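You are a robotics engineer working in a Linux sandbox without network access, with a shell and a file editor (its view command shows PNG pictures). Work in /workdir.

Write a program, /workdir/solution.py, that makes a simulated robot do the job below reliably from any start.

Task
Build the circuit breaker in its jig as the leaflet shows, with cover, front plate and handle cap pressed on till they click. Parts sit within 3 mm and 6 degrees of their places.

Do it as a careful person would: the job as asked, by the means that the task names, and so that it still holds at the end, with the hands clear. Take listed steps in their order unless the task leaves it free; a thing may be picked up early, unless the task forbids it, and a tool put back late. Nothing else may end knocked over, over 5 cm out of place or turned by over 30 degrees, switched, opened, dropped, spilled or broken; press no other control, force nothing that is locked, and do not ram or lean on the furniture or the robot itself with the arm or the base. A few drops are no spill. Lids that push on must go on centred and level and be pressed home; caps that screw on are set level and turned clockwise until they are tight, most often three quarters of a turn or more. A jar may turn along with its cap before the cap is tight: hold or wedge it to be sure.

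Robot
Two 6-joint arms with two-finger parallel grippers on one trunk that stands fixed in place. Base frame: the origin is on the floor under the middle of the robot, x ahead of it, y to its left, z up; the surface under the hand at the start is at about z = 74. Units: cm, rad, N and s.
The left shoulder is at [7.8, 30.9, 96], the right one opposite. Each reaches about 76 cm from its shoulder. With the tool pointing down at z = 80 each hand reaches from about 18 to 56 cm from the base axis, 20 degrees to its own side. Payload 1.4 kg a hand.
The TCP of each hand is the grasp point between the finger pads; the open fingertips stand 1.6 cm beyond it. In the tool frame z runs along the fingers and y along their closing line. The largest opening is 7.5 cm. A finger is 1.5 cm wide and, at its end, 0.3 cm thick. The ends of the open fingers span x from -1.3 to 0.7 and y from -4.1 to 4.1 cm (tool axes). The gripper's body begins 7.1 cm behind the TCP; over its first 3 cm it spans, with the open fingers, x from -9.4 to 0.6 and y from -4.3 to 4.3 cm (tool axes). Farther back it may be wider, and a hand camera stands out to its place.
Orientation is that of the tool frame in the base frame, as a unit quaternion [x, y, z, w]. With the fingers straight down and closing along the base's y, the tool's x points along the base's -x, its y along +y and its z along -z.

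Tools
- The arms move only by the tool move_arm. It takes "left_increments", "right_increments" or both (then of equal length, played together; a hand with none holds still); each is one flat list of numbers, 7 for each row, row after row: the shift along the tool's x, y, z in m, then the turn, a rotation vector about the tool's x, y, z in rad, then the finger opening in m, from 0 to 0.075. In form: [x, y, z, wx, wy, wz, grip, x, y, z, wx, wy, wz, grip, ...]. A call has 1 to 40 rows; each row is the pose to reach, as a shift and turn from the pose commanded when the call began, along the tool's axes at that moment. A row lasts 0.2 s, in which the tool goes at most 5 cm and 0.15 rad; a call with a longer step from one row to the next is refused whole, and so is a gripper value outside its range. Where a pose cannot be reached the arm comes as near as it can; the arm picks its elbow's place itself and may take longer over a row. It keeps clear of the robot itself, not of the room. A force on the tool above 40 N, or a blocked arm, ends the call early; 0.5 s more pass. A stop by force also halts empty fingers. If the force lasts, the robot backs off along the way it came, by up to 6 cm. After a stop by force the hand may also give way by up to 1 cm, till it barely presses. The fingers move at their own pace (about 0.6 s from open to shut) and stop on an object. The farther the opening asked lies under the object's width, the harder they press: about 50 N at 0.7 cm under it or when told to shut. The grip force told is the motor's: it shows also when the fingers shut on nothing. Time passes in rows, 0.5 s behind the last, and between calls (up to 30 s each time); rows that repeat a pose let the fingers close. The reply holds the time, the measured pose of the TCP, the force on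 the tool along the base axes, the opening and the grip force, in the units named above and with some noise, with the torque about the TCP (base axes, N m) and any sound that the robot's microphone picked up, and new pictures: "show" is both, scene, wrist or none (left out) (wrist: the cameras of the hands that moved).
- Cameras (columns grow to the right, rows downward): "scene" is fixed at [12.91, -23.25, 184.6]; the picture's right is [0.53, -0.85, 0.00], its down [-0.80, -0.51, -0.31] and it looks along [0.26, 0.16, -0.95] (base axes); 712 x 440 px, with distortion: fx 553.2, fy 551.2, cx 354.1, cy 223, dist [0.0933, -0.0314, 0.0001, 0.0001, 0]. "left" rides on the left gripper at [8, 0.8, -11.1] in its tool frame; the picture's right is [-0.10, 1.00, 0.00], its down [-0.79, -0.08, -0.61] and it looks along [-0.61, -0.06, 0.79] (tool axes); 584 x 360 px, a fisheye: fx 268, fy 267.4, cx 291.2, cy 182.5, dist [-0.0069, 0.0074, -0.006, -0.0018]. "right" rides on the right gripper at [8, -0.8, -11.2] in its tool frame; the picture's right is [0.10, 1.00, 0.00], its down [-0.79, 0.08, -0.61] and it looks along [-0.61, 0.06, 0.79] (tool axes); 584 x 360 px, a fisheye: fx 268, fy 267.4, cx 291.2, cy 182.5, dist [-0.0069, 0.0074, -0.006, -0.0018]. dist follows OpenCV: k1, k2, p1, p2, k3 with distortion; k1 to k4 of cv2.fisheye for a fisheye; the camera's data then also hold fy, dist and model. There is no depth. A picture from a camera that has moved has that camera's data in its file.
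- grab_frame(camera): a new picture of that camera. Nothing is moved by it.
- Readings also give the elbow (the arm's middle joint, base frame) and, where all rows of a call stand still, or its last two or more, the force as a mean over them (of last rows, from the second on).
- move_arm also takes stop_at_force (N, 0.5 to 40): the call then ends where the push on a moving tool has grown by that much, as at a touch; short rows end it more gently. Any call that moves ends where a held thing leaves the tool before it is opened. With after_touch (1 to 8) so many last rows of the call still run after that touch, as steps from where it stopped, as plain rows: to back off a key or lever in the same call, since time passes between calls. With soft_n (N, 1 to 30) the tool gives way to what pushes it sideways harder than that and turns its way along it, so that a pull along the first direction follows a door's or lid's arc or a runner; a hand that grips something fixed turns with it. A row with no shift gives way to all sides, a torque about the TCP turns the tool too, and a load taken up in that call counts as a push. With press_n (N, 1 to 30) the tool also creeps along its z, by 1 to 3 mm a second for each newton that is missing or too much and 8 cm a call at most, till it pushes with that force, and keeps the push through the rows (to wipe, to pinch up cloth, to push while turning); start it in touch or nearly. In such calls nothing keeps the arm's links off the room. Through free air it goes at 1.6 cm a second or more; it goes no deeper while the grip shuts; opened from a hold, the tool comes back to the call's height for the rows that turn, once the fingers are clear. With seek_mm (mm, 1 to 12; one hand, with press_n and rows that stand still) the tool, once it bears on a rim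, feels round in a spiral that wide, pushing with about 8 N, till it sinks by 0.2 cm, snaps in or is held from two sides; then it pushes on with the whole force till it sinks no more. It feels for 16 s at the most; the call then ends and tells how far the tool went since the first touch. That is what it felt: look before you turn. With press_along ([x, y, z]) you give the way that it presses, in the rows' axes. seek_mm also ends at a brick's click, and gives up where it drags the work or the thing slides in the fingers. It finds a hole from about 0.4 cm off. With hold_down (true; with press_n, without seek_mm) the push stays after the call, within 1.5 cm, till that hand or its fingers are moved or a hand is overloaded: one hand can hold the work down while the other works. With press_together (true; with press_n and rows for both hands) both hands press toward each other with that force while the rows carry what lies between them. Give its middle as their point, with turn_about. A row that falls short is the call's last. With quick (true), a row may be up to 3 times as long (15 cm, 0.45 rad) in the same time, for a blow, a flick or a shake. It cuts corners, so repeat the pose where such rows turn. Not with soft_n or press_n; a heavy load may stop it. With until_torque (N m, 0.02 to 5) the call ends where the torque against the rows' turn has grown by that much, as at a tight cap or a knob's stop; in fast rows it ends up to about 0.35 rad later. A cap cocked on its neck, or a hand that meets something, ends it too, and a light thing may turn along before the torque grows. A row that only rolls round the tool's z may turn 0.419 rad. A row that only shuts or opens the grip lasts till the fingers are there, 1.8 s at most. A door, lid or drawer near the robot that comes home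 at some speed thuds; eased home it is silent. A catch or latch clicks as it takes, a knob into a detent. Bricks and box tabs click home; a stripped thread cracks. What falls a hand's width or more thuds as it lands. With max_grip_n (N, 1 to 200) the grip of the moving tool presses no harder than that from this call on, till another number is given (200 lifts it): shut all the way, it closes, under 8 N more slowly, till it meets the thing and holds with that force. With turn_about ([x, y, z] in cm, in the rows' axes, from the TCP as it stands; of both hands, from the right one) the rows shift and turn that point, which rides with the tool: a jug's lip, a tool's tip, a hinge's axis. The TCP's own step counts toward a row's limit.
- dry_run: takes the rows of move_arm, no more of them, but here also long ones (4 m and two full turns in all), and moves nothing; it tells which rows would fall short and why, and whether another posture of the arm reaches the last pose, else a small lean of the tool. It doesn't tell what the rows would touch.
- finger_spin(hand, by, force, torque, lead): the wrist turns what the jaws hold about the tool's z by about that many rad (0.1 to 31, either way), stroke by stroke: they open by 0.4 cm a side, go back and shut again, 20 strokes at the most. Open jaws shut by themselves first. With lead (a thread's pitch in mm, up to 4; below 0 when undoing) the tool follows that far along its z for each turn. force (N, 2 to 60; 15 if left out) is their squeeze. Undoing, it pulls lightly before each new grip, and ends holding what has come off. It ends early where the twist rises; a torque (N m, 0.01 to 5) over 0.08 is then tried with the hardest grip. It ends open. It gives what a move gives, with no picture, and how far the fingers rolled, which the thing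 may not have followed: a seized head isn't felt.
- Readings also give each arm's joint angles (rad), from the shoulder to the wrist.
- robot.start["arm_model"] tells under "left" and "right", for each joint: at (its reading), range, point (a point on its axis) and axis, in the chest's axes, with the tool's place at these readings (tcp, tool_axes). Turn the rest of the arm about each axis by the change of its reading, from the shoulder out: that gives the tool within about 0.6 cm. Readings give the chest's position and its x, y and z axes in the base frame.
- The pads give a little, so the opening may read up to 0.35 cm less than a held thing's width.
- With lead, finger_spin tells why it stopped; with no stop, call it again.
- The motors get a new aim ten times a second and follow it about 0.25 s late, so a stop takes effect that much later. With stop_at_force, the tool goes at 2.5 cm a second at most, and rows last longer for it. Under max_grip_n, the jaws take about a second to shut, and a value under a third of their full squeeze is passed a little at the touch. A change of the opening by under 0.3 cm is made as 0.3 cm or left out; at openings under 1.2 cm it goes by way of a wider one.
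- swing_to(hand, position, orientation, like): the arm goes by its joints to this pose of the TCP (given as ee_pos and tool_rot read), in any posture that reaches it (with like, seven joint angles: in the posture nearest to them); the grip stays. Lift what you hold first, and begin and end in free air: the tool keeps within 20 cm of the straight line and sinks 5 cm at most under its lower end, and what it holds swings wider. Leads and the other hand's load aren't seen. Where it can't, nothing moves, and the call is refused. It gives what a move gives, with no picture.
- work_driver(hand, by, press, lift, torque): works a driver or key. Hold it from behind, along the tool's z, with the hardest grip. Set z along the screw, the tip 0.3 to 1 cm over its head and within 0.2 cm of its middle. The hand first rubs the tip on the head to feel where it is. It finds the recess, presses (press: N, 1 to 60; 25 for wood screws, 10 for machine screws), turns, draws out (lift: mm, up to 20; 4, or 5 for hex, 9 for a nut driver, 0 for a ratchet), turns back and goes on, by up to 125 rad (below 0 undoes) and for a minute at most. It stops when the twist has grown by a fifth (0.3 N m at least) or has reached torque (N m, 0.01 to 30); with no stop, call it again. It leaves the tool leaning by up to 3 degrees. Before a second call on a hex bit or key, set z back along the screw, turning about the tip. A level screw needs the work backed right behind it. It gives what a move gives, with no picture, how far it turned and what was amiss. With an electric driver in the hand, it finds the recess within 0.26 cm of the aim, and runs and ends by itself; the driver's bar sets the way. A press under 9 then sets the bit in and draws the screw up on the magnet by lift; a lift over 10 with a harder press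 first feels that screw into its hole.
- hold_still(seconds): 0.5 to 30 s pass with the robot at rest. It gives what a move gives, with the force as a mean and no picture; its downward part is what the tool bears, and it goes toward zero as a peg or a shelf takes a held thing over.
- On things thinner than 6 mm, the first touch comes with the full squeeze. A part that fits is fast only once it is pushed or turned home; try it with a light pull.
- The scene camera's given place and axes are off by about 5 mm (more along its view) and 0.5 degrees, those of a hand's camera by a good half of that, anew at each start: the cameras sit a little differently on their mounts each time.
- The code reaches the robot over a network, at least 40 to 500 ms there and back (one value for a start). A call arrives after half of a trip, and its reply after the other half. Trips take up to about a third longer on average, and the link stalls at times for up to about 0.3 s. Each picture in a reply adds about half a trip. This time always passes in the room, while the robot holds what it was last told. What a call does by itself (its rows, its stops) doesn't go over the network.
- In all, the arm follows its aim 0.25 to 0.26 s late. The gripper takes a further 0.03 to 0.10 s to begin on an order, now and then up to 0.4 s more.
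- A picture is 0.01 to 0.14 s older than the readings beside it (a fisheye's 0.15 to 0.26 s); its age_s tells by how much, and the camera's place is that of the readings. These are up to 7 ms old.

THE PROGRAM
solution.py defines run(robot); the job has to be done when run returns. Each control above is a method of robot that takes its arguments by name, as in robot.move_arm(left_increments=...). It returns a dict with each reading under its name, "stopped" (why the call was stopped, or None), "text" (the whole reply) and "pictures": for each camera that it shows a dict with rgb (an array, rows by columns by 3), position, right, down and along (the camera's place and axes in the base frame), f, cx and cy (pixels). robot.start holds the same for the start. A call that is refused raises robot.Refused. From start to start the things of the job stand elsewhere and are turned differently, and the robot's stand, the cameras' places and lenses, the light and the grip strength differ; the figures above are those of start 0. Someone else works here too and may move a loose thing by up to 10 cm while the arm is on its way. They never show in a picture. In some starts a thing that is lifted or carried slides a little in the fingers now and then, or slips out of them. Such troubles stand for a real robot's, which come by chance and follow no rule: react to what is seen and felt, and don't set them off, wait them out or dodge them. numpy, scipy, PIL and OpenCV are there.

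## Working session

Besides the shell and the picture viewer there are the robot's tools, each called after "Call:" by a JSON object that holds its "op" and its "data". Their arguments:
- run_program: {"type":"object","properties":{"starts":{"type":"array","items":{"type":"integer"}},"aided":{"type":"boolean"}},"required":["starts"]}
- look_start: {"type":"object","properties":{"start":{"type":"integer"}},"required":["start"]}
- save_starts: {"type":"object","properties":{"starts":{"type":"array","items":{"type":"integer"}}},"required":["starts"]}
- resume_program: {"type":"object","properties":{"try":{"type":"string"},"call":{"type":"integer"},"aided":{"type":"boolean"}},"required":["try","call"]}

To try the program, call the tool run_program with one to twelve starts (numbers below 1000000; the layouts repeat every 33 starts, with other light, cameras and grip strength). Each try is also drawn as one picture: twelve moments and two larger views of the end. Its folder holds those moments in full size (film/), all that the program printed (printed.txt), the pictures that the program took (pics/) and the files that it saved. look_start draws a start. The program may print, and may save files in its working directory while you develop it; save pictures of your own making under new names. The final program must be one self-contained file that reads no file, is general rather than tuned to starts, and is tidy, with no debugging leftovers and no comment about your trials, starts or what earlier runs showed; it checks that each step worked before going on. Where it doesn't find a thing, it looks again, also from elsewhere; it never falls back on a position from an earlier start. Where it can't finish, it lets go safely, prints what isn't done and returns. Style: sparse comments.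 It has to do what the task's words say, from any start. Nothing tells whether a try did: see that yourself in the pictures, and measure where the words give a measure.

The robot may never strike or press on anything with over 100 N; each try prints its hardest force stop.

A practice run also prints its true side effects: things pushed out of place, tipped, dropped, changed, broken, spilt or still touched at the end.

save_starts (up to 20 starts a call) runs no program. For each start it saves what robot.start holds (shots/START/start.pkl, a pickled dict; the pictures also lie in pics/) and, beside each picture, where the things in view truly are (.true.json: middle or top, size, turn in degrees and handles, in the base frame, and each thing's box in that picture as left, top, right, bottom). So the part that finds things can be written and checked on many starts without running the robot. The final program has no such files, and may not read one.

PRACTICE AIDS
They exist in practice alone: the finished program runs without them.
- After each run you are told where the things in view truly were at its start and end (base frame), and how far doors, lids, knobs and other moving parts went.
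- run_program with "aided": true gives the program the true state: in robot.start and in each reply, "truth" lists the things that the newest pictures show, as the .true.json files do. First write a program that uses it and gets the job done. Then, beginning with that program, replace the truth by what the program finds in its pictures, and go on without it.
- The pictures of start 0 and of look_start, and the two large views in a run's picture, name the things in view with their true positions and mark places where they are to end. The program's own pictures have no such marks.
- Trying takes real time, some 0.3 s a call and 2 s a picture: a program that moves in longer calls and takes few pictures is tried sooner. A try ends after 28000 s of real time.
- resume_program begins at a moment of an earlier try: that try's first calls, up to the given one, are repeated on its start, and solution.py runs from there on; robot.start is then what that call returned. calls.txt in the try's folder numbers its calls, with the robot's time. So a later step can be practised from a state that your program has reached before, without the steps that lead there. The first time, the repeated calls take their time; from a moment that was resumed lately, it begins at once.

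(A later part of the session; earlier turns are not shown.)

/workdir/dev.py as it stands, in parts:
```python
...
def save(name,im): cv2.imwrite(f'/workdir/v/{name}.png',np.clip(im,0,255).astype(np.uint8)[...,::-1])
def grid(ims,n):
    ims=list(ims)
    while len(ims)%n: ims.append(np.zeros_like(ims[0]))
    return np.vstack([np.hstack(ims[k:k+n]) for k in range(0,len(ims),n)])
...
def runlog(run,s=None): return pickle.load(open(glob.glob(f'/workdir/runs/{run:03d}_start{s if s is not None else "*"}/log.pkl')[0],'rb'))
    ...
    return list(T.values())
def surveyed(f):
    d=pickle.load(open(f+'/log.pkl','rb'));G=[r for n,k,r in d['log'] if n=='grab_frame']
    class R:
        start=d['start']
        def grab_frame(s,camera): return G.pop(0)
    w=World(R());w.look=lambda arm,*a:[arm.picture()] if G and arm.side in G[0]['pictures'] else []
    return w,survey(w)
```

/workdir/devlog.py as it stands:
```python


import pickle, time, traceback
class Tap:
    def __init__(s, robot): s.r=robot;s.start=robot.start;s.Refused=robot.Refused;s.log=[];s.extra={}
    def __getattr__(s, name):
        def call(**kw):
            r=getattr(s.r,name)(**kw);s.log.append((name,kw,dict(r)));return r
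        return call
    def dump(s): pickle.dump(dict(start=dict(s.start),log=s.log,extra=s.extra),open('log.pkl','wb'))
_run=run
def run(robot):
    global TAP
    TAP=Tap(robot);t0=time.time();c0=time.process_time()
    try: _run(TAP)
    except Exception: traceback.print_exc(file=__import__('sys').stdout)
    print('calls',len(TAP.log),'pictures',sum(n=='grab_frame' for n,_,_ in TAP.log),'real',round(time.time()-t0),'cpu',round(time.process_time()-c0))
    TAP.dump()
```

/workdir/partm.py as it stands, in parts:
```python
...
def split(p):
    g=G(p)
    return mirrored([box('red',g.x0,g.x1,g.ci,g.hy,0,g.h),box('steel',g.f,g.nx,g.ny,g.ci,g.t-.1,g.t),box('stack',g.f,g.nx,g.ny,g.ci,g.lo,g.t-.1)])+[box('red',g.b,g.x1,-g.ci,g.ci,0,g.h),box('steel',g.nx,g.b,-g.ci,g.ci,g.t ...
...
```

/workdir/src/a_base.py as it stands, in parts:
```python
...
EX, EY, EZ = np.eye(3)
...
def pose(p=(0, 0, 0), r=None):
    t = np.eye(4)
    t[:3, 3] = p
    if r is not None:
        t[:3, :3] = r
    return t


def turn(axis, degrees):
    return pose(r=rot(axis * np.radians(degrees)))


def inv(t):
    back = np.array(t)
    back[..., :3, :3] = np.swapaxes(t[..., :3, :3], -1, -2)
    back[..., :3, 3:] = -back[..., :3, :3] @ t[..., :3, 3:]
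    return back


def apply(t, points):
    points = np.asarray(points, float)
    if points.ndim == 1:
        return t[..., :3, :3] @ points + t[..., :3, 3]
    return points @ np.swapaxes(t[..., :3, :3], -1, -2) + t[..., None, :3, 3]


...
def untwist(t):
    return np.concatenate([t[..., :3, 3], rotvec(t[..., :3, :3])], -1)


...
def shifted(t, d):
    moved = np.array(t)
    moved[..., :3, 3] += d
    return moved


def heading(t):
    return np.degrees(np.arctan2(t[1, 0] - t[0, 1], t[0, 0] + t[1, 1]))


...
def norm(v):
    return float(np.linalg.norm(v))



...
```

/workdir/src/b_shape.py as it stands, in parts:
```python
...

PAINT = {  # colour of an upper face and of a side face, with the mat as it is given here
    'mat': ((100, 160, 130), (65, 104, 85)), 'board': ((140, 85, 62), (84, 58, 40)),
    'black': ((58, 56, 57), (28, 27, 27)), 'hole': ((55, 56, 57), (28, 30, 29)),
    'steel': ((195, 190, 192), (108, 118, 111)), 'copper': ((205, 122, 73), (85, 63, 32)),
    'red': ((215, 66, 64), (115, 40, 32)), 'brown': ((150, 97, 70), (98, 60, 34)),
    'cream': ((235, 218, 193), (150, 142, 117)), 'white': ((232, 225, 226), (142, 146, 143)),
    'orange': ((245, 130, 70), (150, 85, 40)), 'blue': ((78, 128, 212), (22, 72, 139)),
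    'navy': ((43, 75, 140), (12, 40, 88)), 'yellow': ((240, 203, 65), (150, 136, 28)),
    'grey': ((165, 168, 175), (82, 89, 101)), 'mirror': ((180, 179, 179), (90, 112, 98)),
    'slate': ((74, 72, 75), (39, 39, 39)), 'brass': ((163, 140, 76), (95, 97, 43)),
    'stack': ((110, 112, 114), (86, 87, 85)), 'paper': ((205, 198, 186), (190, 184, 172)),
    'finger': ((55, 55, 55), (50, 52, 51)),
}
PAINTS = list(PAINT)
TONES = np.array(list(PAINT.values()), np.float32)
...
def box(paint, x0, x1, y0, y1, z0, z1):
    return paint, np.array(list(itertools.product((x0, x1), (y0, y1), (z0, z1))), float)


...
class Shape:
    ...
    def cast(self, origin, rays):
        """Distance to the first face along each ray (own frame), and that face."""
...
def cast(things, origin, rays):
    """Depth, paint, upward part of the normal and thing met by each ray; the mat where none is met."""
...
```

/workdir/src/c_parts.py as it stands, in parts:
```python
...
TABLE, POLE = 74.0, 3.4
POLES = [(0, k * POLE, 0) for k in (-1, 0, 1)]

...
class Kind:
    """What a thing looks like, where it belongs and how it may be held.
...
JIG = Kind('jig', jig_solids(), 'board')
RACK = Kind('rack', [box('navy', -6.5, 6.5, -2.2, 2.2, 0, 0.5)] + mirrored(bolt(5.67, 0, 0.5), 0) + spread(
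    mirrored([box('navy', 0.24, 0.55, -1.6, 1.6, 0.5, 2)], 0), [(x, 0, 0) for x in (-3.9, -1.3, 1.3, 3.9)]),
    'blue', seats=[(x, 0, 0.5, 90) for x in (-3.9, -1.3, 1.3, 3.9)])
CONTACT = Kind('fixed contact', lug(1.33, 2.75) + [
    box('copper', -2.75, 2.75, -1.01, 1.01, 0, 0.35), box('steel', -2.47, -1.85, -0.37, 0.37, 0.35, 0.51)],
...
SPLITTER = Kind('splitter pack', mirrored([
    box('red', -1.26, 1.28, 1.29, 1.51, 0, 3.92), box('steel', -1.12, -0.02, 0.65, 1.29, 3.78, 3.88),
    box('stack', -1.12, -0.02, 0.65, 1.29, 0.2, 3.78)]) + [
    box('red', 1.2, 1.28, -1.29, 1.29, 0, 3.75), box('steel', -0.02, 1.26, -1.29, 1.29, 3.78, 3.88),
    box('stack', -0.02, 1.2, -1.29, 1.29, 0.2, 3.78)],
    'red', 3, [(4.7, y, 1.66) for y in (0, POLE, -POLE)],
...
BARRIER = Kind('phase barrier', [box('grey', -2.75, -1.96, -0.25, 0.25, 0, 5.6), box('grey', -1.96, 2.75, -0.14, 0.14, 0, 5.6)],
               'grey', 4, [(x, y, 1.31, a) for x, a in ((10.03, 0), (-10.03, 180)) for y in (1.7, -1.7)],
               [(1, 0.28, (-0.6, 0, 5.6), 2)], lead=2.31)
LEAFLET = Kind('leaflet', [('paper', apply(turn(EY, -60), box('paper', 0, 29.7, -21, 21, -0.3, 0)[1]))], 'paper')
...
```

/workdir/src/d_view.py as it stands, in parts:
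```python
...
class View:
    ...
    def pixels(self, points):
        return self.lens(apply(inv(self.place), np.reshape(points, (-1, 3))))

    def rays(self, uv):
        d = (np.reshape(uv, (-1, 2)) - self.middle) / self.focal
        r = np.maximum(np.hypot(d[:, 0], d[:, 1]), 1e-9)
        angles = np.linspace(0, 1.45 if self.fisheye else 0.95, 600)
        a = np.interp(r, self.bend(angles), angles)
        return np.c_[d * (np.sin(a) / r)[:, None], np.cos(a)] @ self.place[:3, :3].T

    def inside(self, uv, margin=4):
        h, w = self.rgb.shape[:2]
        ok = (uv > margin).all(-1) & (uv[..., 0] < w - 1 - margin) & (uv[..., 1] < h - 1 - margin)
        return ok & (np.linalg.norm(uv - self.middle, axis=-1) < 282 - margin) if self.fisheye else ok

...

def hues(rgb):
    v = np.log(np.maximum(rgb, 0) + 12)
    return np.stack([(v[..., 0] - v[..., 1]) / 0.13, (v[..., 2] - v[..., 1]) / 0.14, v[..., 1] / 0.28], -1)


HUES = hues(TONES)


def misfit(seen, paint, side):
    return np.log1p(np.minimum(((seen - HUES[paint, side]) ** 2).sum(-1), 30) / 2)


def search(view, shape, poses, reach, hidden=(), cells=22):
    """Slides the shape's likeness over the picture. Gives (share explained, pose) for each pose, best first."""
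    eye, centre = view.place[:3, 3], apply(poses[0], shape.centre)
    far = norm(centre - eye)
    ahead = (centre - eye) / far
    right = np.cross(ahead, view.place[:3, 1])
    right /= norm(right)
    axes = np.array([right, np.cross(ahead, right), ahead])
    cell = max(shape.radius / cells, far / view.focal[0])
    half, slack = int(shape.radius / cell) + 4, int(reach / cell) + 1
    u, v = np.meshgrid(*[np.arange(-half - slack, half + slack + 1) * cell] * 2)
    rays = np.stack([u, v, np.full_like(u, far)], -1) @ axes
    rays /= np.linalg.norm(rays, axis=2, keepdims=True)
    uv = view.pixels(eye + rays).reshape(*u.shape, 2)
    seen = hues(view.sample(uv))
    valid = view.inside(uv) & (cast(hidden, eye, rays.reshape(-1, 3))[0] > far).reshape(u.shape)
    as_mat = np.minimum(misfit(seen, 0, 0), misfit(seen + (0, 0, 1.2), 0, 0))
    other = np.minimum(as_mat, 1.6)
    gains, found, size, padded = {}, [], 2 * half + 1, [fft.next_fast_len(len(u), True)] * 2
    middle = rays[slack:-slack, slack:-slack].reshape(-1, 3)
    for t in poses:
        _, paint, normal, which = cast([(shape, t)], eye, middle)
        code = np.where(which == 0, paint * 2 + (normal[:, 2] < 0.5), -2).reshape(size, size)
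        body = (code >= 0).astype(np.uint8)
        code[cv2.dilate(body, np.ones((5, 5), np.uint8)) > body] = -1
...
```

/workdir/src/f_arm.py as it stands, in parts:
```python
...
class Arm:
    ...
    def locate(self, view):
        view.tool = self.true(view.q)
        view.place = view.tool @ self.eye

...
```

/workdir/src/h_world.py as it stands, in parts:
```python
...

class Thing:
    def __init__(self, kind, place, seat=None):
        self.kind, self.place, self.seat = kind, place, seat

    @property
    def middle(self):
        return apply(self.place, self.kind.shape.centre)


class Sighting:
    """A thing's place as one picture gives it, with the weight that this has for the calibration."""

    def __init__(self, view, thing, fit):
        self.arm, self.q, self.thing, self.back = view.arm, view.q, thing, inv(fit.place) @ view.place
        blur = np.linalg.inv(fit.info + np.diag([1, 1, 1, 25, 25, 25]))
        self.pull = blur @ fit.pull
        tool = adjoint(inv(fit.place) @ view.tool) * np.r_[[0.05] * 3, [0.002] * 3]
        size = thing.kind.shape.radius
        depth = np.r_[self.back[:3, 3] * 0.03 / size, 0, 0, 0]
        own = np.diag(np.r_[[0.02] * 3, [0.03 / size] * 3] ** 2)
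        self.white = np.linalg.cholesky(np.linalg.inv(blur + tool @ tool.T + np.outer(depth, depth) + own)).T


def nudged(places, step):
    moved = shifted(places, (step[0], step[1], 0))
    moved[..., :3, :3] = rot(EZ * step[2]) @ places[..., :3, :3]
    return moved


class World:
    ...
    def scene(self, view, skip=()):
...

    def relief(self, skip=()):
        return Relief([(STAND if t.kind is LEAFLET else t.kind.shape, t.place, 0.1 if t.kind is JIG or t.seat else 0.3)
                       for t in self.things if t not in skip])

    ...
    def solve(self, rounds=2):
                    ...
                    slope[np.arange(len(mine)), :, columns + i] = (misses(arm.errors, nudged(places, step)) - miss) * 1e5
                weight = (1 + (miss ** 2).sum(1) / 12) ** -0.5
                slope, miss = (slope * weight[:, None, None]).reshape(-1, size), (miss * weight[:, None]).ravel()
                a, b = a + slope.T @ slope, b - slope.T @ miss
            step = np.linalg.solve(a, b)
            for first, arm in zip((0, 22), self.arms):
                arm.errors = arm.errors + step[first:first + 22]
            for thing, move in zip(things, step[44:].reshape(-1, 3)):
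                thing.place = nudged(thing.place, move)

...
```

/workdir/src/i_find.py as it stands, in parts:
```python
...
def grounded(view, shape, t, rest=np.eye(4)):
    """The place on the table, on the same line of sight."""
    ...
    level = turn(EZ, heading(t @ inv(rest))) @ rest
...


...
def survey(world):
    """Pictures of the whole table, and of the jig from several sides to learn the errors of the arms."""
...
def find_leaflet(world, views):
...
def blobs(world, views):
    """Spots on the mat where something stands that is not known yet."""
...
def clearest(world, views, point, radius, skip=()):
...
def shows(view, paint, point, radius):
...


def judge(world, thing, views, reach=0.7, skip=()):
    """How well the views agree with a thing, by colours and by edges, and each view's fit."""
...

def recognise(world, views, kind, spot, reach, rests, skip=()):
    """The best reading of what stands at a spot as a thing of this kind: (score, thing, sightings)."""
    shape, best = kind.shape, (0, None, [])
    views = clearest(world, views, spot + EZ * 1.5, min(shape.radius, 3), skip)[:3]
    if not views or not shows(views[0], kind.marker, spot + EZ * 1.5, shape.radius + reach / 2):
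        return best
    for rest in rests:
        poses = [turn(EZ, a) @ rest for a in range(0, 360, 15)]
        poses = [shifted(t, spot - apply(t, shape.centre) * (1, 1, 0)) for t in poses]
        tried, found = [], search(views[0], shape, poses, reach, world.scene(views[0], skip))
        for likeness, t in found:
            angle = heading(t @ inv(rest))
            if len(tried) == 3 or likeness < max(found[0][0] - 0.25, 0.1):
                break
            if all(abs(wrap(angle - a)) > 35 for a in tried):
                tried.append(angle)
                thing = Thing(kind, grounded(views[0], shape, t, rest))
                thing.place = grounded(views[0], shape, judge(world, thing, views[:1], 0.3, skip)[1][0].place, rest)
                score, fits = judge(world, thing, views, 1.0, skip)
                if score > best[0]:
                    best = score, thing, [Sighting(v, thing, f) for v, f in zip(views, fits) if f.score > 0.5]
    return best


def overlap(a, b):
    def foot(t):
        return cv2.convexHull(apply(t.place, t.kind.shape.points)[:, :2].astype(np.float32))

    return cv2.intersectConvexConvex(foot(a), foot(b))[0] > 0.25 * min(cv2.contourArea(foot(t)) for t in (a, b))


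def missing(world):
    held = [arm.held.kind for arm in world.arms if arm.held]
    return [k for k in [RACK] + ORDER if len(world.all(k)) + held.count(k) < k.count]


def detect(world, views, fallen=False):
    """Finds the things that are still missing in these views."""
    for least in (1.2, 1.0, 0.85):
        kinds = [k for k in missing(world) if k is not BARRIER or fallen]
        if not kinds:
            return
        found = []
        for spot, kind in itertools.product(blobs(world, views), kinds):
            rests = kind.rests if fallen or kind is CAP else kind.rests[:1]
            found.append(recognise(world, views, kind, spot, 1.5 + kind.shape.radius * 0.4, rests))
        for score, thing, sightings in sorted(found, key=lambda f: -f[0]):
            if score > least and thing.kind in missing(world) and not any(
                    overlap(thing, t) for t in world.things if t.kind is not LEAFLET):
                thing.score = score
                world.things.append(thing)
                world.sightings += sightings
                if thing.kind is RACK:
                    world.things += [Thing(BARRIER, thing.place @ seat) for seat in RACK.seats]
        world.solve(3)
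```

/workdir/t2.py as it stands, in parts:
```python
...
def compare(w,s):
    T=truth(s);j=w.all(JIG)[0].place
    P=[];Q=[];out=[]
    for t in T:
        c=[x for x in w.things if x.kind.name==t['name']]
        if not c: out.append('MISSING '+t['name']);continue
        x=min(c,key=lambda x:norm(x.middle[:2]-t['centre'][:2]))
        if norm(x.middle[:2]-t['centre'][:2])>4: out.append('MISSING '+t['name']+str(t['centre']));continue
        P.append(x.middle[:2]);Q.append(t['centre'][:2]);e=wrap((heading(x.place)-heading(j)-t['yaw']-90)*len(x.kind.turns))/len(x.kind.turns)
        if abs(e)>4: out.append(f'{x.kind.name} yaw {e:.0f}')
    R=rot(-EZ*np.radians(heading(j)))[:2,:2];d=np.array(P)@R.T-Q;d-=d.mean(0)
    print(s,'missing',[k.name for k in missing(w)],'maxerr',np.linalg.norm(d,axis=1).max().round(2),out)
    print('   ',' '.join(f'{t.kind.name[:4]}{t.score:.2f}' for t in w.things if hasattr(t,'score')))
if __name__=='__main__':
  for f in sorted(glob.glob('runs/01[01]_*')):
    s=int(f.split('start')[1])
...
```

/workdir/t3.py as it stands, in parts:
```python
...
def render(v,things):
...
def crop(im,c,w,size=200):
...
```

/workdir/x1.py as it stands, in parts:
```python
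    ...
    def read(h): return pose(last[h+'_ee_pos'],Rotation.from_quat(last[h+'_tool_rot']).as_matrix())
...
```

View /workdir/v/a.png

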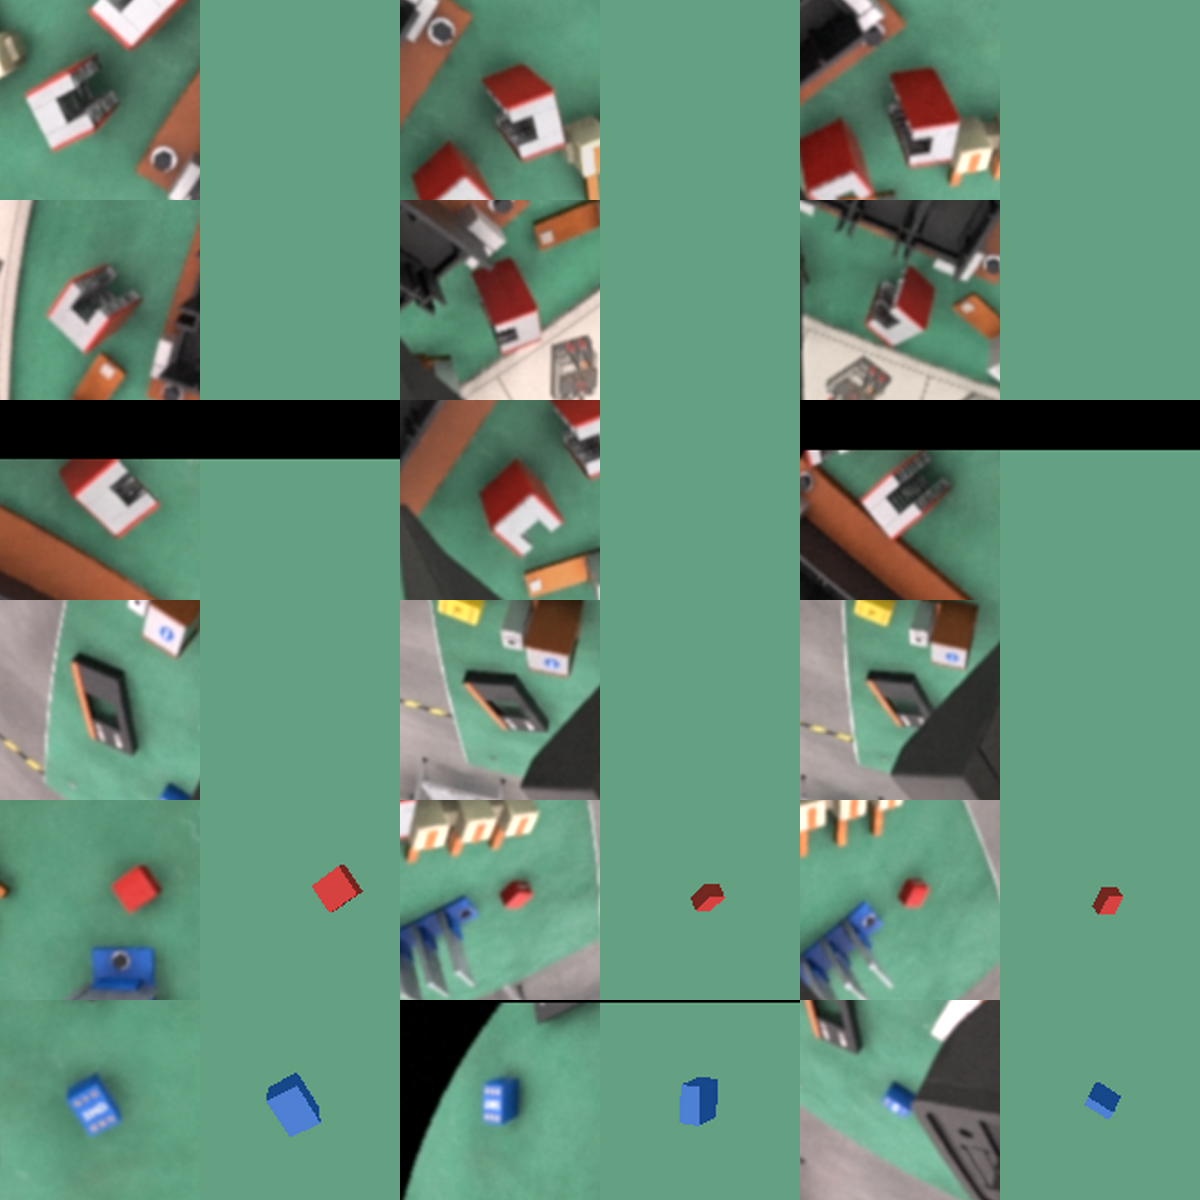

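```bash
cd /workdir && python - <<'E'
p='src/d_view.py';s=open(p).read()
a=s.index("def hues(");b=s.index("def search(")
s=s[:a]+'''def hues(rgb):
    r, g, b = np.moveaxis(np.maximum(rgb, 0) + 12, -1, 0)
    return np.stack([(r - g) / (r + g + b) * 0.7, (2 * b - r - g) / (r + g + b) * 0.4, np.log(r + g + b)], -1)


HUES = hues(TONES)


def misfit(seen, paint, side):
    hue = HUES[paint, side]
    strength = norm(hue[:2])
    u, v = hue[:2] / max(strength, 1e-6) if strength else (1, 0)
    white = np.array([(u, v, 0), (-v, u, 0), (0, 0, 1)]).T / (0.022 + 0.2 * strength, 0.022 + 0.06 * strength, 0.3)
    return np.log1p(np.minimum((((seen - hue) @ white) ** 2).sum(-1), 30) / 2)


'''+s[b:]
s=s.replace("misfit(seen + (0, 0, 1.2), 0, 0)","misfit(seen, 0, 1)")
open(p,'w').write(s)
p='src/c_parts.py';s=open(p).read()
s=s.replace('''CONTACT = Kind(''','''CONTACT = Kind(''',1)
s=s.replace("RACK = Kind('rack', [box('navy', -6.5","RACK_SOLIDS = [box('navy', -6.5").replace('''for x in (-3.9, -1.3, 1.3, 3.9)]),
    'blue', seats=[(x, 0, 0.5, 90) for x in (-3.9, -1.3, 1.3, 3.9)])''','''for x in SLOTS])
RACK = Kind('rack', RACK_SOLIDS, 'navy', seats=[(x, 0, 0.5, 90) for x in SLOTS])
FULL_RACK = Kind('rack', RACK_SOLIDS + [box('grey', x - 0.14, x + 0.14, -2.75, 2.75, 0.5, 6.1) for x in SLOTS], 'navy')''')
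s=s.replace("POLES = [","SLOTS = (-3.9, -1.3, 1.3, 3.9)\nPOLES = [")
open(p,'w').write(s)
p='src/i_find.py';s=open(p).read()
s=s.replace("            found.append(recognise(world, views, kind, spot,","            found.append(recognise(world, views, FULL_RACK if kind is RACK else kind, spot,")
s=s.replace('''            if score > least and thing.kind in''','''            if thing and thing.kind is FULL_RACK:
                thing.kind = RACK
            if score > least and thing.kind in''')
s=s.replace('''                    world.things += [Thing(BARRIER, thing.place @ seat) for seat in RACK.seats]''','''                    slots = thing.place @ turn(EZ, 180 * (abs(heading(thing.place)) > 90))
                    world.things += [Thing(BARRIER, slots @ seat) for seat in RACK.seats]''')
open(p,'w').write(s)
E
cat > t4.py <<'E'
from t2 import *
from multiprocessing import Pool
def one(f):
    s=int(f.split('start')[1]);w,V=surveyed(f);t0=time.time();find_leaflet(w,V);detect(w,V);print(round(time.time()-t0),'s',end=' ');compare(w,s);sys.stdout.flush()
    D={}
    for v in V:
        v.arm.locate(v);u,vv=np.meshgrid(np.arange(0,584,2),np.arange(0,360,2));uv=np.stack([u,vv],-1);sc=w.scene(v)
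        d,p,n,k=cast(sc,v.place[:3,3],v.rays(uv));code=((k*64+p*2+(n[:,2]<.5))).reshape(u.shape).astype(np.float32)
        ok=(cv2.erode(code,np.ones((3,3)))==cv2.dilate(code,np.ones((3,3))))&(d.reshape(u.shape)<36)&v.inside(uv)
        for c in np.unique(code[ok]).astype(int):
            if c//64<len(w.things) and c>=0: D.setdefault((PAINTS[c%64//2],c%2,w.things[c//64].kind.name[:6]),[]).append(v.rgb[::2,::2][ok&(code==c)])
    return {k:np.vstack(x) for k,x in D.items()}
if __name__=='__main__':
    R=Pool(2).map(one,sorted(glob.glob('runs/01[01]_*')),1)
    for k in sorted({k for r in R for k in r}):
        X=[r[k][np.random.randint(len(r[k]),size=100)] for r in R if k in r and len(r[k])>8]
        if len(X)<3: continue
        X=np.vstack(X);H=hues(X);i=PAINTS.index(k[0])
        print(k,np.median(X,0).round(),TONES[i,k[1]],'sd',((np.percentile(H,84,0)-np.percentile(H,16,0))/2).round(3),'misfit',misfit(H,i,k[1]).mean().round(2))
E
export OMP_NUM_THREADS=1 OPENBLAS_NUM_THREADS=1; python t4.py
```

```text
27 s 2 missing [] maxerr 0.37 []
    cove2.10 cont2.01 shun1.96 alar1.93 spli1.89 spli1.86 hand1.81 fixe1.70 fixe1.69 spli1.67 fixe1.64 rack1.51 trip1.51 trip1.45 trip1.35 togg1.26 fron1.32
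32 s 13 missing [] maxerr 0.76 []
    cont1.99 cove1.98 hand1.96 spli1.88 spli1.87 alar1.79 shun1.76 fixe1.75 trip1.68 fixe1.68 fixe1.53 spli1.53 fron1.46 rack1.42 trip1.24 trip1.34 togg1.24
18 s 31 missing [] maxerr 0.36 []
    cove2.07 cont1.98 hand1.96 alar1.95 trip1.82 shun1.79 spli1.78 fixe1.70 fixe1.65 spli1.65 fixe1.63 rack1.54 trip1.45 trip1.39 togg1.24 spli1.70 fron1.14
20 s 15 missing [] maxerr 0.45 []
    cont2.04 fixe1.94 alar1.93 spli1.89 spli1.85 cove1.81 spli1.77 fixe1.72 trip1.63 rack1.57 trip1.45 togg1.42 fixe1.39 fron1.37 trip1.29 hand1.87 shun1.03
22 s 20 missing [] maxerr 0.55 []
    cove2.04 alar2.02 hand2.00 shun1.89 cont1.75 spli1.73 spli1.66 trip1.64 fixe1.59 fixe1.56 fron1.52 spli1.44 fixe1.39 trip1.30 trip1.27 rack1.23 togg1.23
18 s 23 missing [] maxerr 2.09 []
    cont2.11 spli1.97 cove1.92 alar1.89 fixe1.79 hand1.76 shun1.72 spli1.66 trip1.55 rack1.54 trip1.50 fixe1.48 fixe1.46 togg1.42 trip1.39 spli1.37 fron1.28
19 s 26 missing [] maxerr 2.14 []
    cont2.18 hand2.05 cove2.01 spli1.91 shun1.90 spli1.79 alar1.76 fixe1.75 fixe1.72 fixe1.65 spli1.57 rack1.46 trip1.46 togg1.39 trip1.38 trip1.36 fron1.16
30 s 32 missing [] maxerr 0.46 []
    hand2.11 cove2.06 shun2.01 spli1.97 cont1.84 spli1.83 alar1.74 fixe1.70 fixe1.68 fixe1.67 spli1.59 trip1.52 fron1.46 trip1.45 rack1.44 trip1.47 togg1.19
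26 s 5 missing [] maxerr 0.32 []
    hand2.13 cont2.11 cove2.06 alar1.92 fixe1.80 spli1.79 shun1.77 trip1.74 spli1.70 fixe1.60 fron1.59 fixe1.56 spli1.54 rack1.48 trip1.48 trip1.34 togg1.17
21 s 7 missing [] maxerr 0.62 []
    cove2.07 cont2.05 shun1.94 hand1.92 alar1.92 spli1.86 trip1.78 fixe1.76 spli1.76 fixe1.71 rack1.57 fixe1.55 spli1.54 fron1.51 trip1.48 trip1.40 togg1.20
17 s 9 missing [] maxerr 0.44 []
    cove2.08 shun2.05 cont2.03 hand2.01 alar1.98 spli1.89 spli1.86 fixe1.84 fixe1.71 fron1.63 spli1.59 fixe1.57 trip1.52 trip1.42 togg1.40 trip1.40 rack1.38
('black', np.int64(0), 'cover') [79. 76. 78.] [58. 56. 57.] sd [0.005 0.004 0.066] misfit 0.39
('black', np.int64(0), 'jig') [55. 52. 52.] [58. 56. 57.] sd [0.006 0.004 0.16 ] misfit 0.23
('black', np.int64(1), 'cover') [42. 40. 40.] [28. 27. 27.] sd [0.006 0.007 0.229] misfit 0.53
('black', np.int64(1), 'jig') [20. 19. 19.] [28. 27. 27.] sd [0.021 0.022 0.291] misfit 0.83
('blue', np.int64(0), 'shunt ') [131. 155. 230.] [ 78. 128. 212.] sd [0.031 0.065 0.17 ] misfit 0.85
('blue', np.int64(0), 'trip u') [151. 178. 252.] [ 78. 128. 212.] sd [0.013 0.033 0.15 ] misfit 0.93
('blue', np.int64(1), 'shunt ') [ 18.  64. 119.] [ 22.  72. 139.] sd [0.016 0.024 0.128] misfit 0.28
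('board', np.int64(0), 'jig') [152.  88.  63.] [140.  85.  62.] sd [0.015 0.017 0.127] misfit 0.19
('brown', np.int64(1), 'trip u') [97. 56. 30.] [98. 60. 34.] sd [0.019 0.017 0.136] misfit 0.25
('copper', np.int64(0), 'contac') [230. 138.  81.] [205. 122.  73.] sd [0.023 0.016 0.144] misfit 0.24
('copper', np.int64(0), 'fixed ') [224. 127.  72.] [205. 122.  73.] sd [0.015 0.011 0.166] misfit 0.24
('cream', np.int64(0), 'contac') [243. 234. 219.] [235. 218. 193.] sd [0.009 0.019 0.2  ] misfit 0.31
('cream', np.int64(1), 'contac') [128. 121.  97.] [150. 142. 117.] sd [0.009 0.004 0.146] misfit 0.27
('grey', np.int64(0), 'cover') [149. 141. 139.] [165. 168. 175.] sd [0.005 0.002 0.098] misfit 0.62
('grey', np.int64(1), 'phase ') [76. 80. 86.] [ 82.  89. 101.] sd [0.01  0.02  0.234] misfit 0.61
('hole', np.int64(0), 'jig') [71. 67. 70.] [55. 56. 57.] sd [0.007 0.005 0.097] misfit 0.39
('hole', np.int64(0), 'toggle') [42. 41. 41.] [55. 56. 57.] sd [0.006 0.006 0.184] misfit 0.53
('hole', np.int64(1), 'trip u') [66. 33. 17.] [28. 30. 29.] sd [0.034 0.041 0.353] misfit 2.7
('mirror', np.int64(1), 'toggle') [ 81. 107.  93.] [ 90. 112.  98.] sd [0.015 0.006 0.124] misfit 0.36
('navy', np.int64(0), 'rack') [ 53.  97. 176.] [ 43.  75. 140.] sd [0.023 0.036 0.122] misfit 0.48
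('orange', np.int64(0), 'cover') [278. 167. 122.] [245. 130.  70.] sd [0.054 0.067 0.142] misfit 0.78
('orange', np.int64(0), 'front ') [282. 145.  79.] [245. 130.  70.] sd [0.04  0.032 0.06 ] misfit 0.23
('paper', np.int64(0), 'leafle') [230. 213. 203.] [205. 198. 186.] sd [0.006 0.004 0.253] misfit 0.42
('red', np.int64(0), 'handle') [238.  77.  73.] [215.  66.  64.] sd [0.069 0.042 0.149] misfit 0.43
('red', np.int64(1), 'handle') [114.  32.  25.] [115.  40.  32.] sd [0.062 0.038 0.152] misfit 0.55
('red', np.int64(1), 'splitt') [126.  35.  27.] [115.  40.  32.] sd [0.044 0.023 0.117] misfit 0.35
('slate', np.int64(0), 'front ') [81. 77. 79.] [74. 72. 75.] sd [0.004 0.004 0.148] misfit 0.35
('slate', np.int64(1), 'front ') [37. 30. 24.] [39. 39. 39.] sd [0.033 0.038 0.134] misfit 1.83
('stack', np.int64(1), 'splitt') [59. 58. 56.] [86. 87. 85.] sd [0.013 0.006 0.268] misfit 0.71
('stack', np.int64(1), 'trip u') [57. 92. 73.] [86. 87. 85.] sd [0.033 0.012 0.09 ] misfit 1.99
('steel', np.int64(0), 'fixed ') [235. 225. 228.] [195. 190. 192.] sd [0.005 0.005 0.068] misfit 0.22
('steel', np.int64(0), 'jig') [220. 209. 212.] [195. 190. 192.] sd [0.004 0.003 0.119] misfit 0.16
('steel', np.int64(0), 'splitt') [224. 216. 221.] [195. 190. 192.] sd [0.005 0.005 0.069] misfit 0.15
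('steel', np.int64(0), 'toggle') [189. 184. 185.] [195. 190. 192.] sd [0.006 0.006 0.167] misfit 0.23
('steel', np.int64(0), 'trip u') [212. 205. 209.] [195. 190. 192.] sd [0.005 0.004 0.076] misfit 0.12
('steel', np.int64(1), 'fixed ') [114. 119. 109.] [108. 118. 111.] sd [0.033 0.017 0.105] misfit 0.68
('steel', np.int64(1), 'jig') [82. 67. 63.] [108. 118. 111.] sd [0.012 0.01  0.248] misfit 1.6
('steel', np.int64(1), 'trip u') [101. 113. 104.] [108. 118. 111.] sd [0.01  0.004 0.106] misfit 0.17
('white', np.int64(0), 'cover') [256. 244. 248.] [232. 225. 226.] sd [0.005 0.005 0.077] misfit 0.13
('white', np.int64(1), 'cover') [132. 131. 125.] [142. 146. 143.] sd [0.008 0.004 0.094] misfit 0.32
('yellow', np.int64(0), 'alarm ') [263. 226.  83.] [240. 203.  65.] sd [0.019 0.034 0.083] misfit 0.27
('yellow', np.int64(1), 'alarm ') [139. 115.  21.] [150. 136.  28.] sd [0.012 0.026 0.147] misfit 0.36
```

```bash
cd /workdir
python - <<'E'
p='src/b_shape.py';s=open(p).read()
a=s.index('PAINT = {');b=s.index('PAINTS = ')
s=s[:a]+'''PAINT = {  # colour of an upper face and of a side face, with the mat as it is given here
    'mat': ((100, 160, 130), (65, 104, 85)), 'board': ((150, 88, 63), (84, 55, 38)),
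    'black': ((62, 59, 60), (27, 26, 26)), 'hole': ((52, 50, 51), (30, 29, 28)),
    'steel': ((218, 210, 213), (108, 116, 108)), 'copper': ((224, 129, 74), (85, 63, 32)),
    'red': ((232, 74, 70), (121, 34, 27)), 'brown': ((155, 97, 70), (97, 56, 30)),
    'cream': ((243, 230, 210), (132, 125, 100)), 'white': ((250, 240, 243), (134, 134, 128)),
    'orange': ((270, 146, 86), (150, 85, 40)), 'blue': ((105, 143, 222), (19, 66, 124)),
    'navy': ((51, 93, 170), (12, 40, 88)), 'yellow': ((258, 220, 78), (140, 118, 22)),
    'grey': ((165, 162, 165), (78, 83, 91)), 'mirror': ((185, 182, 183), (83, 107, 94)),
    'slate': ((80, 76, 78), (37, 34, 31)), 'brass': ((163, 140, 76), (95, 97, 43)),
    'stack': ((110, 112, 114), (62, 62, 60)), 'paper': ((230, 214, 203), (200, 188, 176)),
    'finger': ((55, 55, 55), (50, 52, 51)),
}
'''+s[b:]
open(p,'w').write(s)
s=open('t2.py').read()
s=s.replace("np.linalg.norm(d,axis=1).max().round(2),out)","np.linalg.norm(d,axis=1).max().round(2),Q[np.linalg.norm(d,axis=1).argmax()],d[np.linalg.norm(d,axis=1).argmax()],out)")
open('t2.py','w').write(s)
E
export OMP_NUM_THREADS=1 OPENBLAS_NUM_THREADS=1; python t2.py 23 13 & python t2.py 26 7; wait
```

```text
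20 s [(array([58.25, -1.25]), 3)]
26 missing [] maxerr 2.13 [41.3, 24.0] [2.12  0.247] []
    cont2.15 hand2.03 shun1.98 cove1.97 spli1.84 fixe1.84 alar1.80 spli1.79 fixe1.78 fixe1.63 spli1.62 rack1.46 trip1.42 togg1.39 trip1.38 trip1.35 fron1.24
22 s [(array([ 68., -19.]), 5)]
7 missing [] maxerr 0.63 [41.1, 24.0] [-0.596  0.201] []
    cove2.04 spli1.97 cont1.97 shun1.97 hand1.96 alar1.95 trip1.79 fixe1.76 fixe1.73 rack1.65 spli1.61 fron1.58 fixe1.58 trip1.48 trip1.39 spli1.70 togg1.20
25 s [(array([75.75, -8.  ]), -2)]
13 missing [] maxerr 0.77 [47.1, -48.0] [-0.165 -0.754] []
    hand2.10 cont1.97 shun1.95 cove1.89 spli1.88 spli1.86 alar1.82 fixe1.74 fixe1.68 trip1.68 spli1.58 fron1.54 fixe1.53 rack1.49 togg1.21 trip1.21 trip1.27
18 s [(array([ 60. , -17.5]), 5)]
23 missing [] maxerr 0.32 [31.0, -55.4] [-0.131 -0.295] []
    cont2.10 shun2.01 spli1.93 cove1.88 alar1.88 fixe1.80 hand1.79 spli1.70 fixe1.58 trip1.54 rack1.54 fixe1.49 trip1.48 togg1.44 trip1.40 spli1.37 fron1.32
```

```bash
cd /workdir && python - <<'E'
p='src/i_find.py';s=open(p).read()
a=s.index("def recognise(");b=s.index("def overlap(")
s=s[:a]+'''def recognise(world, views, kind, spot, reach, rests, skip=()):
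    """The best reading of what stands at a spot as a thing of this kind: (score, thing, sightings)."""
    shape, best, tried = kind.shape, (0, None, []), []
    views = clearest(world, views, spot + EZ * 1.5, shape.radius, skip)[:3]
    if not views or not shows(views[0], kind.marker, spot + EZ * 1.5, shape.radius + reach / 2):
        return best
    for view, rest in itertools.product(views[:2], rests):
        poses = [turn(EZ, a) @ rest for a in range(0, 360, 15)]
        poses = [shifted(t, spot - apply(t, shape.centre) * (1, 1, 0)) for t in poses]
        found = search(view, shape, poses, reach, world.scene(view, skip))
        for likeness, t in found[:6]:
            t = grounded(view, shape, t, rest)
            if likeness > max(found[0][0] - 0.2, best[0] - 1.25, 0.1) and not any(alike(kind, t, u, 1.2, 0.4) for u in tried):
                tried.append(t)
                thing = Thing(kind, t)
                thing.place = grounded(view, shape, judge(world, thing, [view], 0.3, skip)[1][0].place, rest)
                score, fits = judge(world, thing, views, 1.0, skip)
                if score > best[0]:
                    best = score, thing, [Sighting(v, thing, f) for v, f in zip(views, fits) if f.score > 0.5]
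        if not tried and rest is rests[-1]:
            break
    return best


def alike(kind, a, b, length, angle):
    steps = untwist(inv(a) @ b @ np.array(kind.turns))
    return ((np.linalg.norm(steps[:, :3], axis=1) < length) & (np.linalg.norm(steps[:, 3:], axis=1) < angle)).any()


def observe(world, view, things, farthest=36):
    """Adds what the view tells about these things to the calibration."""
    view.arm.locate(view)
    for thing in things:
        if norm(thing.middle - view.place[:3, 3]) < farthest and view.inside(view.pixels(thing.middle))[0]:
            fit = world.fit(view, thing)
            if fit.score > 0.6 and fit.seen > 12:
                world.sightings.append(Sighting(view, thing, fit))


'''+s[b:]
s+='''

def take_stock(world):
    views = survey(world)
    find_leaflet(world, views)
    detect(world, views)
    for _ in range(2):
        world.sightings = [s for s in world.sightings if s.thing.kind is JIG]
        for view in views:
            observe(world, view, [t for t in world.things if t.kind not in (JIG, LEAFLET)])
        world.solve(3)
    return views
'''
open(p,'w').write(s)
s=open('dev.py').read()
s=s.replace("def surveyed(f):","def surveyed(f,fn=None):").replace("return w,survey(w)","return w,(fn or survey)(w)")
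open('dev.py','w').write(s)
E
cat > t4.py <<'E'
from t2 import *
from multiprocessing import Pool
def one(f):
    s=int(f.split('start')[1]);t0=time.time();w,V=surveyed(f,take_stock);print(round(time.time()-t0),'s',len(w.sightings),end=' ');compare(w,s);sys.stdout.flush()
    pickle.dump(dict(things=[(t.kind.name,t.place) for t in w.things],arms=[(a.errors,a.mount) for a in w.arms]),open(f'stock/{s}.pkl','wb'))
if __name__=='__main__':
    os.makedirs('stock',exist_ok=True);Pool(2).map(one,sorted(glob.glob('runs/01[01]_*')),1)
E
export OMP_NUM_THREADS=1 OPENBLAS_NUM_THREADS=1; python t4.py | grep missing
```

```text
32 s 79 2 missing [] maxerr 0.19 [60.0, -36.4] [ 0.183 -0.052] []
40 s 79 13 missing [] maxerr 0.94 [47.1, -48.0] [-0.283 -0.895] []
32 s 86 31 missing ['splitter pack'] maxerr 2.2 [41.3, 24.0] [2.193 0.116] ['MISSING splitter pack[32.9, 2.7, 76.0]']
35 s 83 15 missing [] maxerr 2.24 [41.3, 19.0] [2.245 0.006] []
35 s 62 20 missing [] maxerr 1.08 [41.1, 29.0] [-1.023  0.349] ['phase barrier yaw 4']
30 s 71 23 missing [] maxerr 0.31 [31.0, -55.4] [-0.23  -0.213] []
35 s 84 26 missing [] maxerr 2.27 [41.3, 24.0] [2.267 0.09 ] []
44 s 74 32 missing [] maxerr 0.54 [68.1, -21.5] [ 0.317 -0.438] []
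45 s 71 5 missing [] maxerr 0.19 [58.6, -49.0] [-0.178  0.069] []
37 s 75 7 missing [] maxerr 0.23 [52.3, -45.0] [ 0.089 -0.21 ] []
30 s 78 9 missing [] maxerr 0.24 [64.7, -35.2] [ 0.235 -0.029] []
```

```bash
cd /workdir && cat > t5.py <<'E'
from t3 import *
ims=[]
for f in ('runs/010_start31','runs/011_start20'):
    w,V=surveyed(f);find_leaflet(w,V);B=blobs(w,V);print(len(B))
    near=np.array([39.,24,74] if '31' in f else [45.,28.5,74]);spot=min(B,key=lambda b:norm(b-near));print(spot,[b[:2] for b in B if norm(b-near)<8])
    sc,t,S=recognise(w,V,FULL_RACK,spot,4.4,FULL_RACK.rests[:1]);print(sc,t.middle,heading(t.place))
    vs=clearest(w,V,spot+EZ*1.5,7)[:3]
    for dx in (-2.6,0,2.6): 
        u=Thing(FULL_RACK,shifted(t.place,(dx,0,0)));print(dx,[(round(s,2),round(f[0].score,2)) for s,f in [judge(w,u,[v],1.) for v in vs]])
    for v in vs:
        c=v.pixels(spot+EZ*1.5)[0];ims+=[crop(v.rgb,c,200,260),crop(render(v,[(t.kind.shape,t.place)]),c,200,260)]
save('a',grid(ims,6))
E
python t5.py
```

```text
60
[39.  25.5 74. ] [array([39. , 25.5]), array([34.  , 25.25]), array([44.  , 25.75])]
1.5449023309041163 [38.787 25.351 77.05 ] 1.6379509638635652
-2.6 [(np.float64(0.64), np.float64(0.35)), (np.float64(0.67), np.float64(0.44)), (np.float64(0.64), np.float64(0.52))]
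0 [(np.float64(1.65), np.float64(0.62)), (np.float64(1.64), np.float64(0.7)), (np.float64(1.35), np.float64(0.72))]
2.6 [(np.float64(0.79), np.float64(0.47)), (np.float64(0.88), np.float64(0.43)), (np.float64(0.5), np.float64(0.52))]
60
[44.25 28.   74.  ] [array([44.25, 28.  ]), array([49.25, 27.5 ]), array([39.25, 27.75])]
1.338162195288202 [44.882 28.064 77.05 ] -1.1938561288498573
-2.6 [(np.float64(0.5), np.float64(0.38)), (np.float64(0.61), np.float64(0.45)), (np.float64(0.71), np.float64(0.51))]
0 [(np.float64(1.36), np.float64(0.47)), (np.float64(1.12), np.float64(0.59)), (np.float64(1.34), np.float64(0.71))]
2.6 [(np.float64(0.34), np.float64(0.11)), (np.float64(0.84), np.float64(0.47)), (np.float64(0.89), np.float64(0.59))]
```

View /workdir/v/a.png

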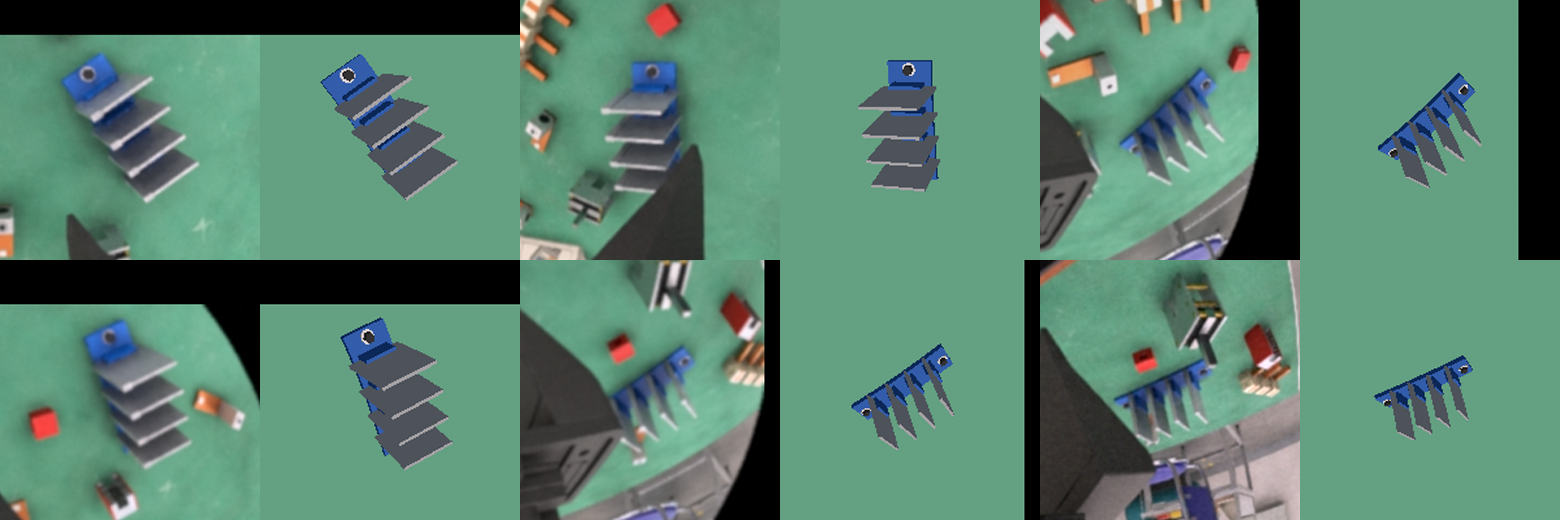

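```bash
cd /workdir && python - <<'E'
p='src/h_world.py';s=open(p).read()
a=s.index("class Thing:");b=s.index("class Sighting:")
s=s[:a]+'''class Thing:
    """A thing on the table, or one whose place is given in a host (the jig or the rack)."""

    def __init__(self, kind, local, host=None):
        self.kind, self.local, self.host = kind, local, host

    @property
    def place(self):
        return self.host.place @ self.local if self.host else self.local

    @property
    def middle(self):
        return apply(self.place, self.kind.shape.centre)


'''+s[b:]
s=s.replace("thing.place = nudged(thing.place, move)","thing.local = nudged(thing.local, move)")
s=s.replace("0.1 if t.kind is JIG or t.seat else 0.3","0.1 if t.kind is JIG or t.host else 0.3")
open(p,'w').write(s)
p='src/i_find.py';s=open(p).read()
s=s.replace("thing.place = grounded(","thing.local = grounded(")
s=s.replace('''                    slots = thing.place @ turn(EZ, 180 * (abs(heading(thing.place)) > 90))
                    world.things += [Thing(BARRIER, slots @ seat) for seat in RACK.seats]''','''                    slots = turn(EZ, 180 * (abs(heading(thing.place)) > 90))
                    world.things += [Thing(BARRIER, slots @ seat, thing) for seat in RACK.seats]''')
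s=s.replace("if t.kind not in (JIG, LEAFLET)])","if t.kind not in (JIG, LEAFLET) and not t.host])")
open(p,'w').write(s)
s=open('t2.py').read()
s=s.replace("    P=[];Q=[];out=[]\n","    P=[];Q=[];out=[];G=pose(np.r_[np.round(j[:2,3]/5)*5,74])@inv(j)\n")
s=s.replace("x.middle[:2]","apply(G,x.middle)[:2]").replace("d=np.array(P)@R.T-Q;d-=d.mean(0)","d=np.array(P)-Q")
open('t2.py','w').write(s)
E
cat > t5.py <<'E'
from t3 import *
ims=[]
w,V=surveyed('runs/010_start31');find_leaflet(w,V);detect(w,V);print([k.name for k in missing(w)]);B=blobs(w,V);print([b[:2] for b in B])
for t in w.things: print(t.kind.name,t.middle,round(heading(t.place)),round(getattr(t,'score',0),2))
spot=np.array([31.8,3.9,74]);vs=clearest(w,V,spot+EZ*1.5,2.7)[:3]
print(recognise(w,V,SPLITTER,spot,2.5,SPLITTER.rests[:1])[0],shows(vs[0],SPLITTER.marker,spot+EZ*1.5,4))
for v in vs:
    c=v.pixels(spot+EZ*1.5)[0];ims+=[crop(v.rgb,c,200,260),crop(render(v,w.scene(v)),c,200,260)]
save('a',grid(ims,6))
E
python t5.py
```

```text
['splitter pack']
[array([69.5,  9.5]), array([64.75, 10.  ]), array([74.25,  9.75]), array([31.75,  4.  ]), array([81.  , 26.75]), array([80.75, 29.75]), array([81.  , 32.75]), array([81.25, 23.75]), array([ 44.25, -70.25]), array([ 47.5 , -70.25]), array([ 53., -70.]), array([ 73.5 , -29.75]), array([ 56.25, -70.  ]), array([80.5 , 35.75]), array([ 69.5, -31. ]), array([ 41.25, -70.5 ]), array([ 59.5, -70. ]), array([ 62.5 , -69.75]), array([61.25, 10.75]), array([ 27.75, -71.25]), array([80.25, 38.75]), array([81.  ,  8.25]), array([ 31.  , -71.25]), array([ 34., -71.]), array([ 24.5 , -71.25]), array([ 22.5 , -24.25]), array([ 82.5, -41.5]), array([80.  , 41.75]), array([ 66.5, -31.5]), array([71.75,  5.25]), array([ 65.5, -70. ]), array([77.25,  7.75]), array([ 82.25, -44.5 ]),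 array([31.5,  1. ]), array([ 50.25, -71.5 ]), array([ 82.25, -38.5 ]), array([42.75, 53.75]), array([32.,  7.]), array([ 76.5 , -28.75]), array([55.75, 54.  ]), array([83.5, 28.5]), array([ 22.  , -21.25]), array([ 37.  , -71.25]), array([45.75, 54.  ]), array([ 22.5, -45.5]), array([39.75, 54.  ]), array([52.75, 53.75]), array([65.75,  6.5 ]), array([58.75, 54.25]), array([ 82. , -47.5]), array([48.75, 53.75]), array([ 21.75, -15.25]), array([ 22.25, -27.25]), array([83.75, 25.5 ]), array([77.75, 10.75]), array([ 22.25, -18.25]), array([61.75, 54.  ]), array([ 22.25, -42.5 ]), array([79.25, 44.75]), array([66.5 , 13.25])]
jig [39.356 -8.963 75.81 ] 1 0
leaflet [ 67.045 -10.105  86.785] 3 0
alarm switch [ 23.476 -27.543  75.075] 174 2.04
cover [ 42.614 -27.994  76.565] 3 1.99
contact crossbar [29.148 12.238 75.255] 55 1.96
handle cap [27.785 26.217 74.65 ] 36 1.94
shunt release [ 37.986 -51.217  75.075] 0 1.93
trip unit [ 29.436 -26.993  76.155] 9 1.85
splitter pack [37.675  3.328 75.96 ] -100 1.81
splitter pack [52.584 -5.245 75.96 ] 66 1.8
fixed contact [52.437  1.042 75.66 ] 69 1.66
fixed contact [ 24.595 -15.118  75.66 ] 85 1.65
fixed contact [40.191 10.126 75.66 ] 144 1.65
rack [38.487 25.149 75.   ] 1 1.54
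phase barrier [34.588 25.058 77.3  ] 91 0
phase barrier [37.187 25.119 77.3  ] 91 0
phase barrier [39.786 25.179 77.3  ] 91 0
phase barrier [42.386 25.24  77.3  ] 91 0
trip unit [ 54.655 -13.733  76.155] -141 1.41
trip unit [ 45.188 -37.428  76.155] -89 1.4
toggle mechanism [47.159 16.904 77.725] 71 1.24
front plate [ 27.577 -44.559  74.69 ] 24 1.13
0 False
```

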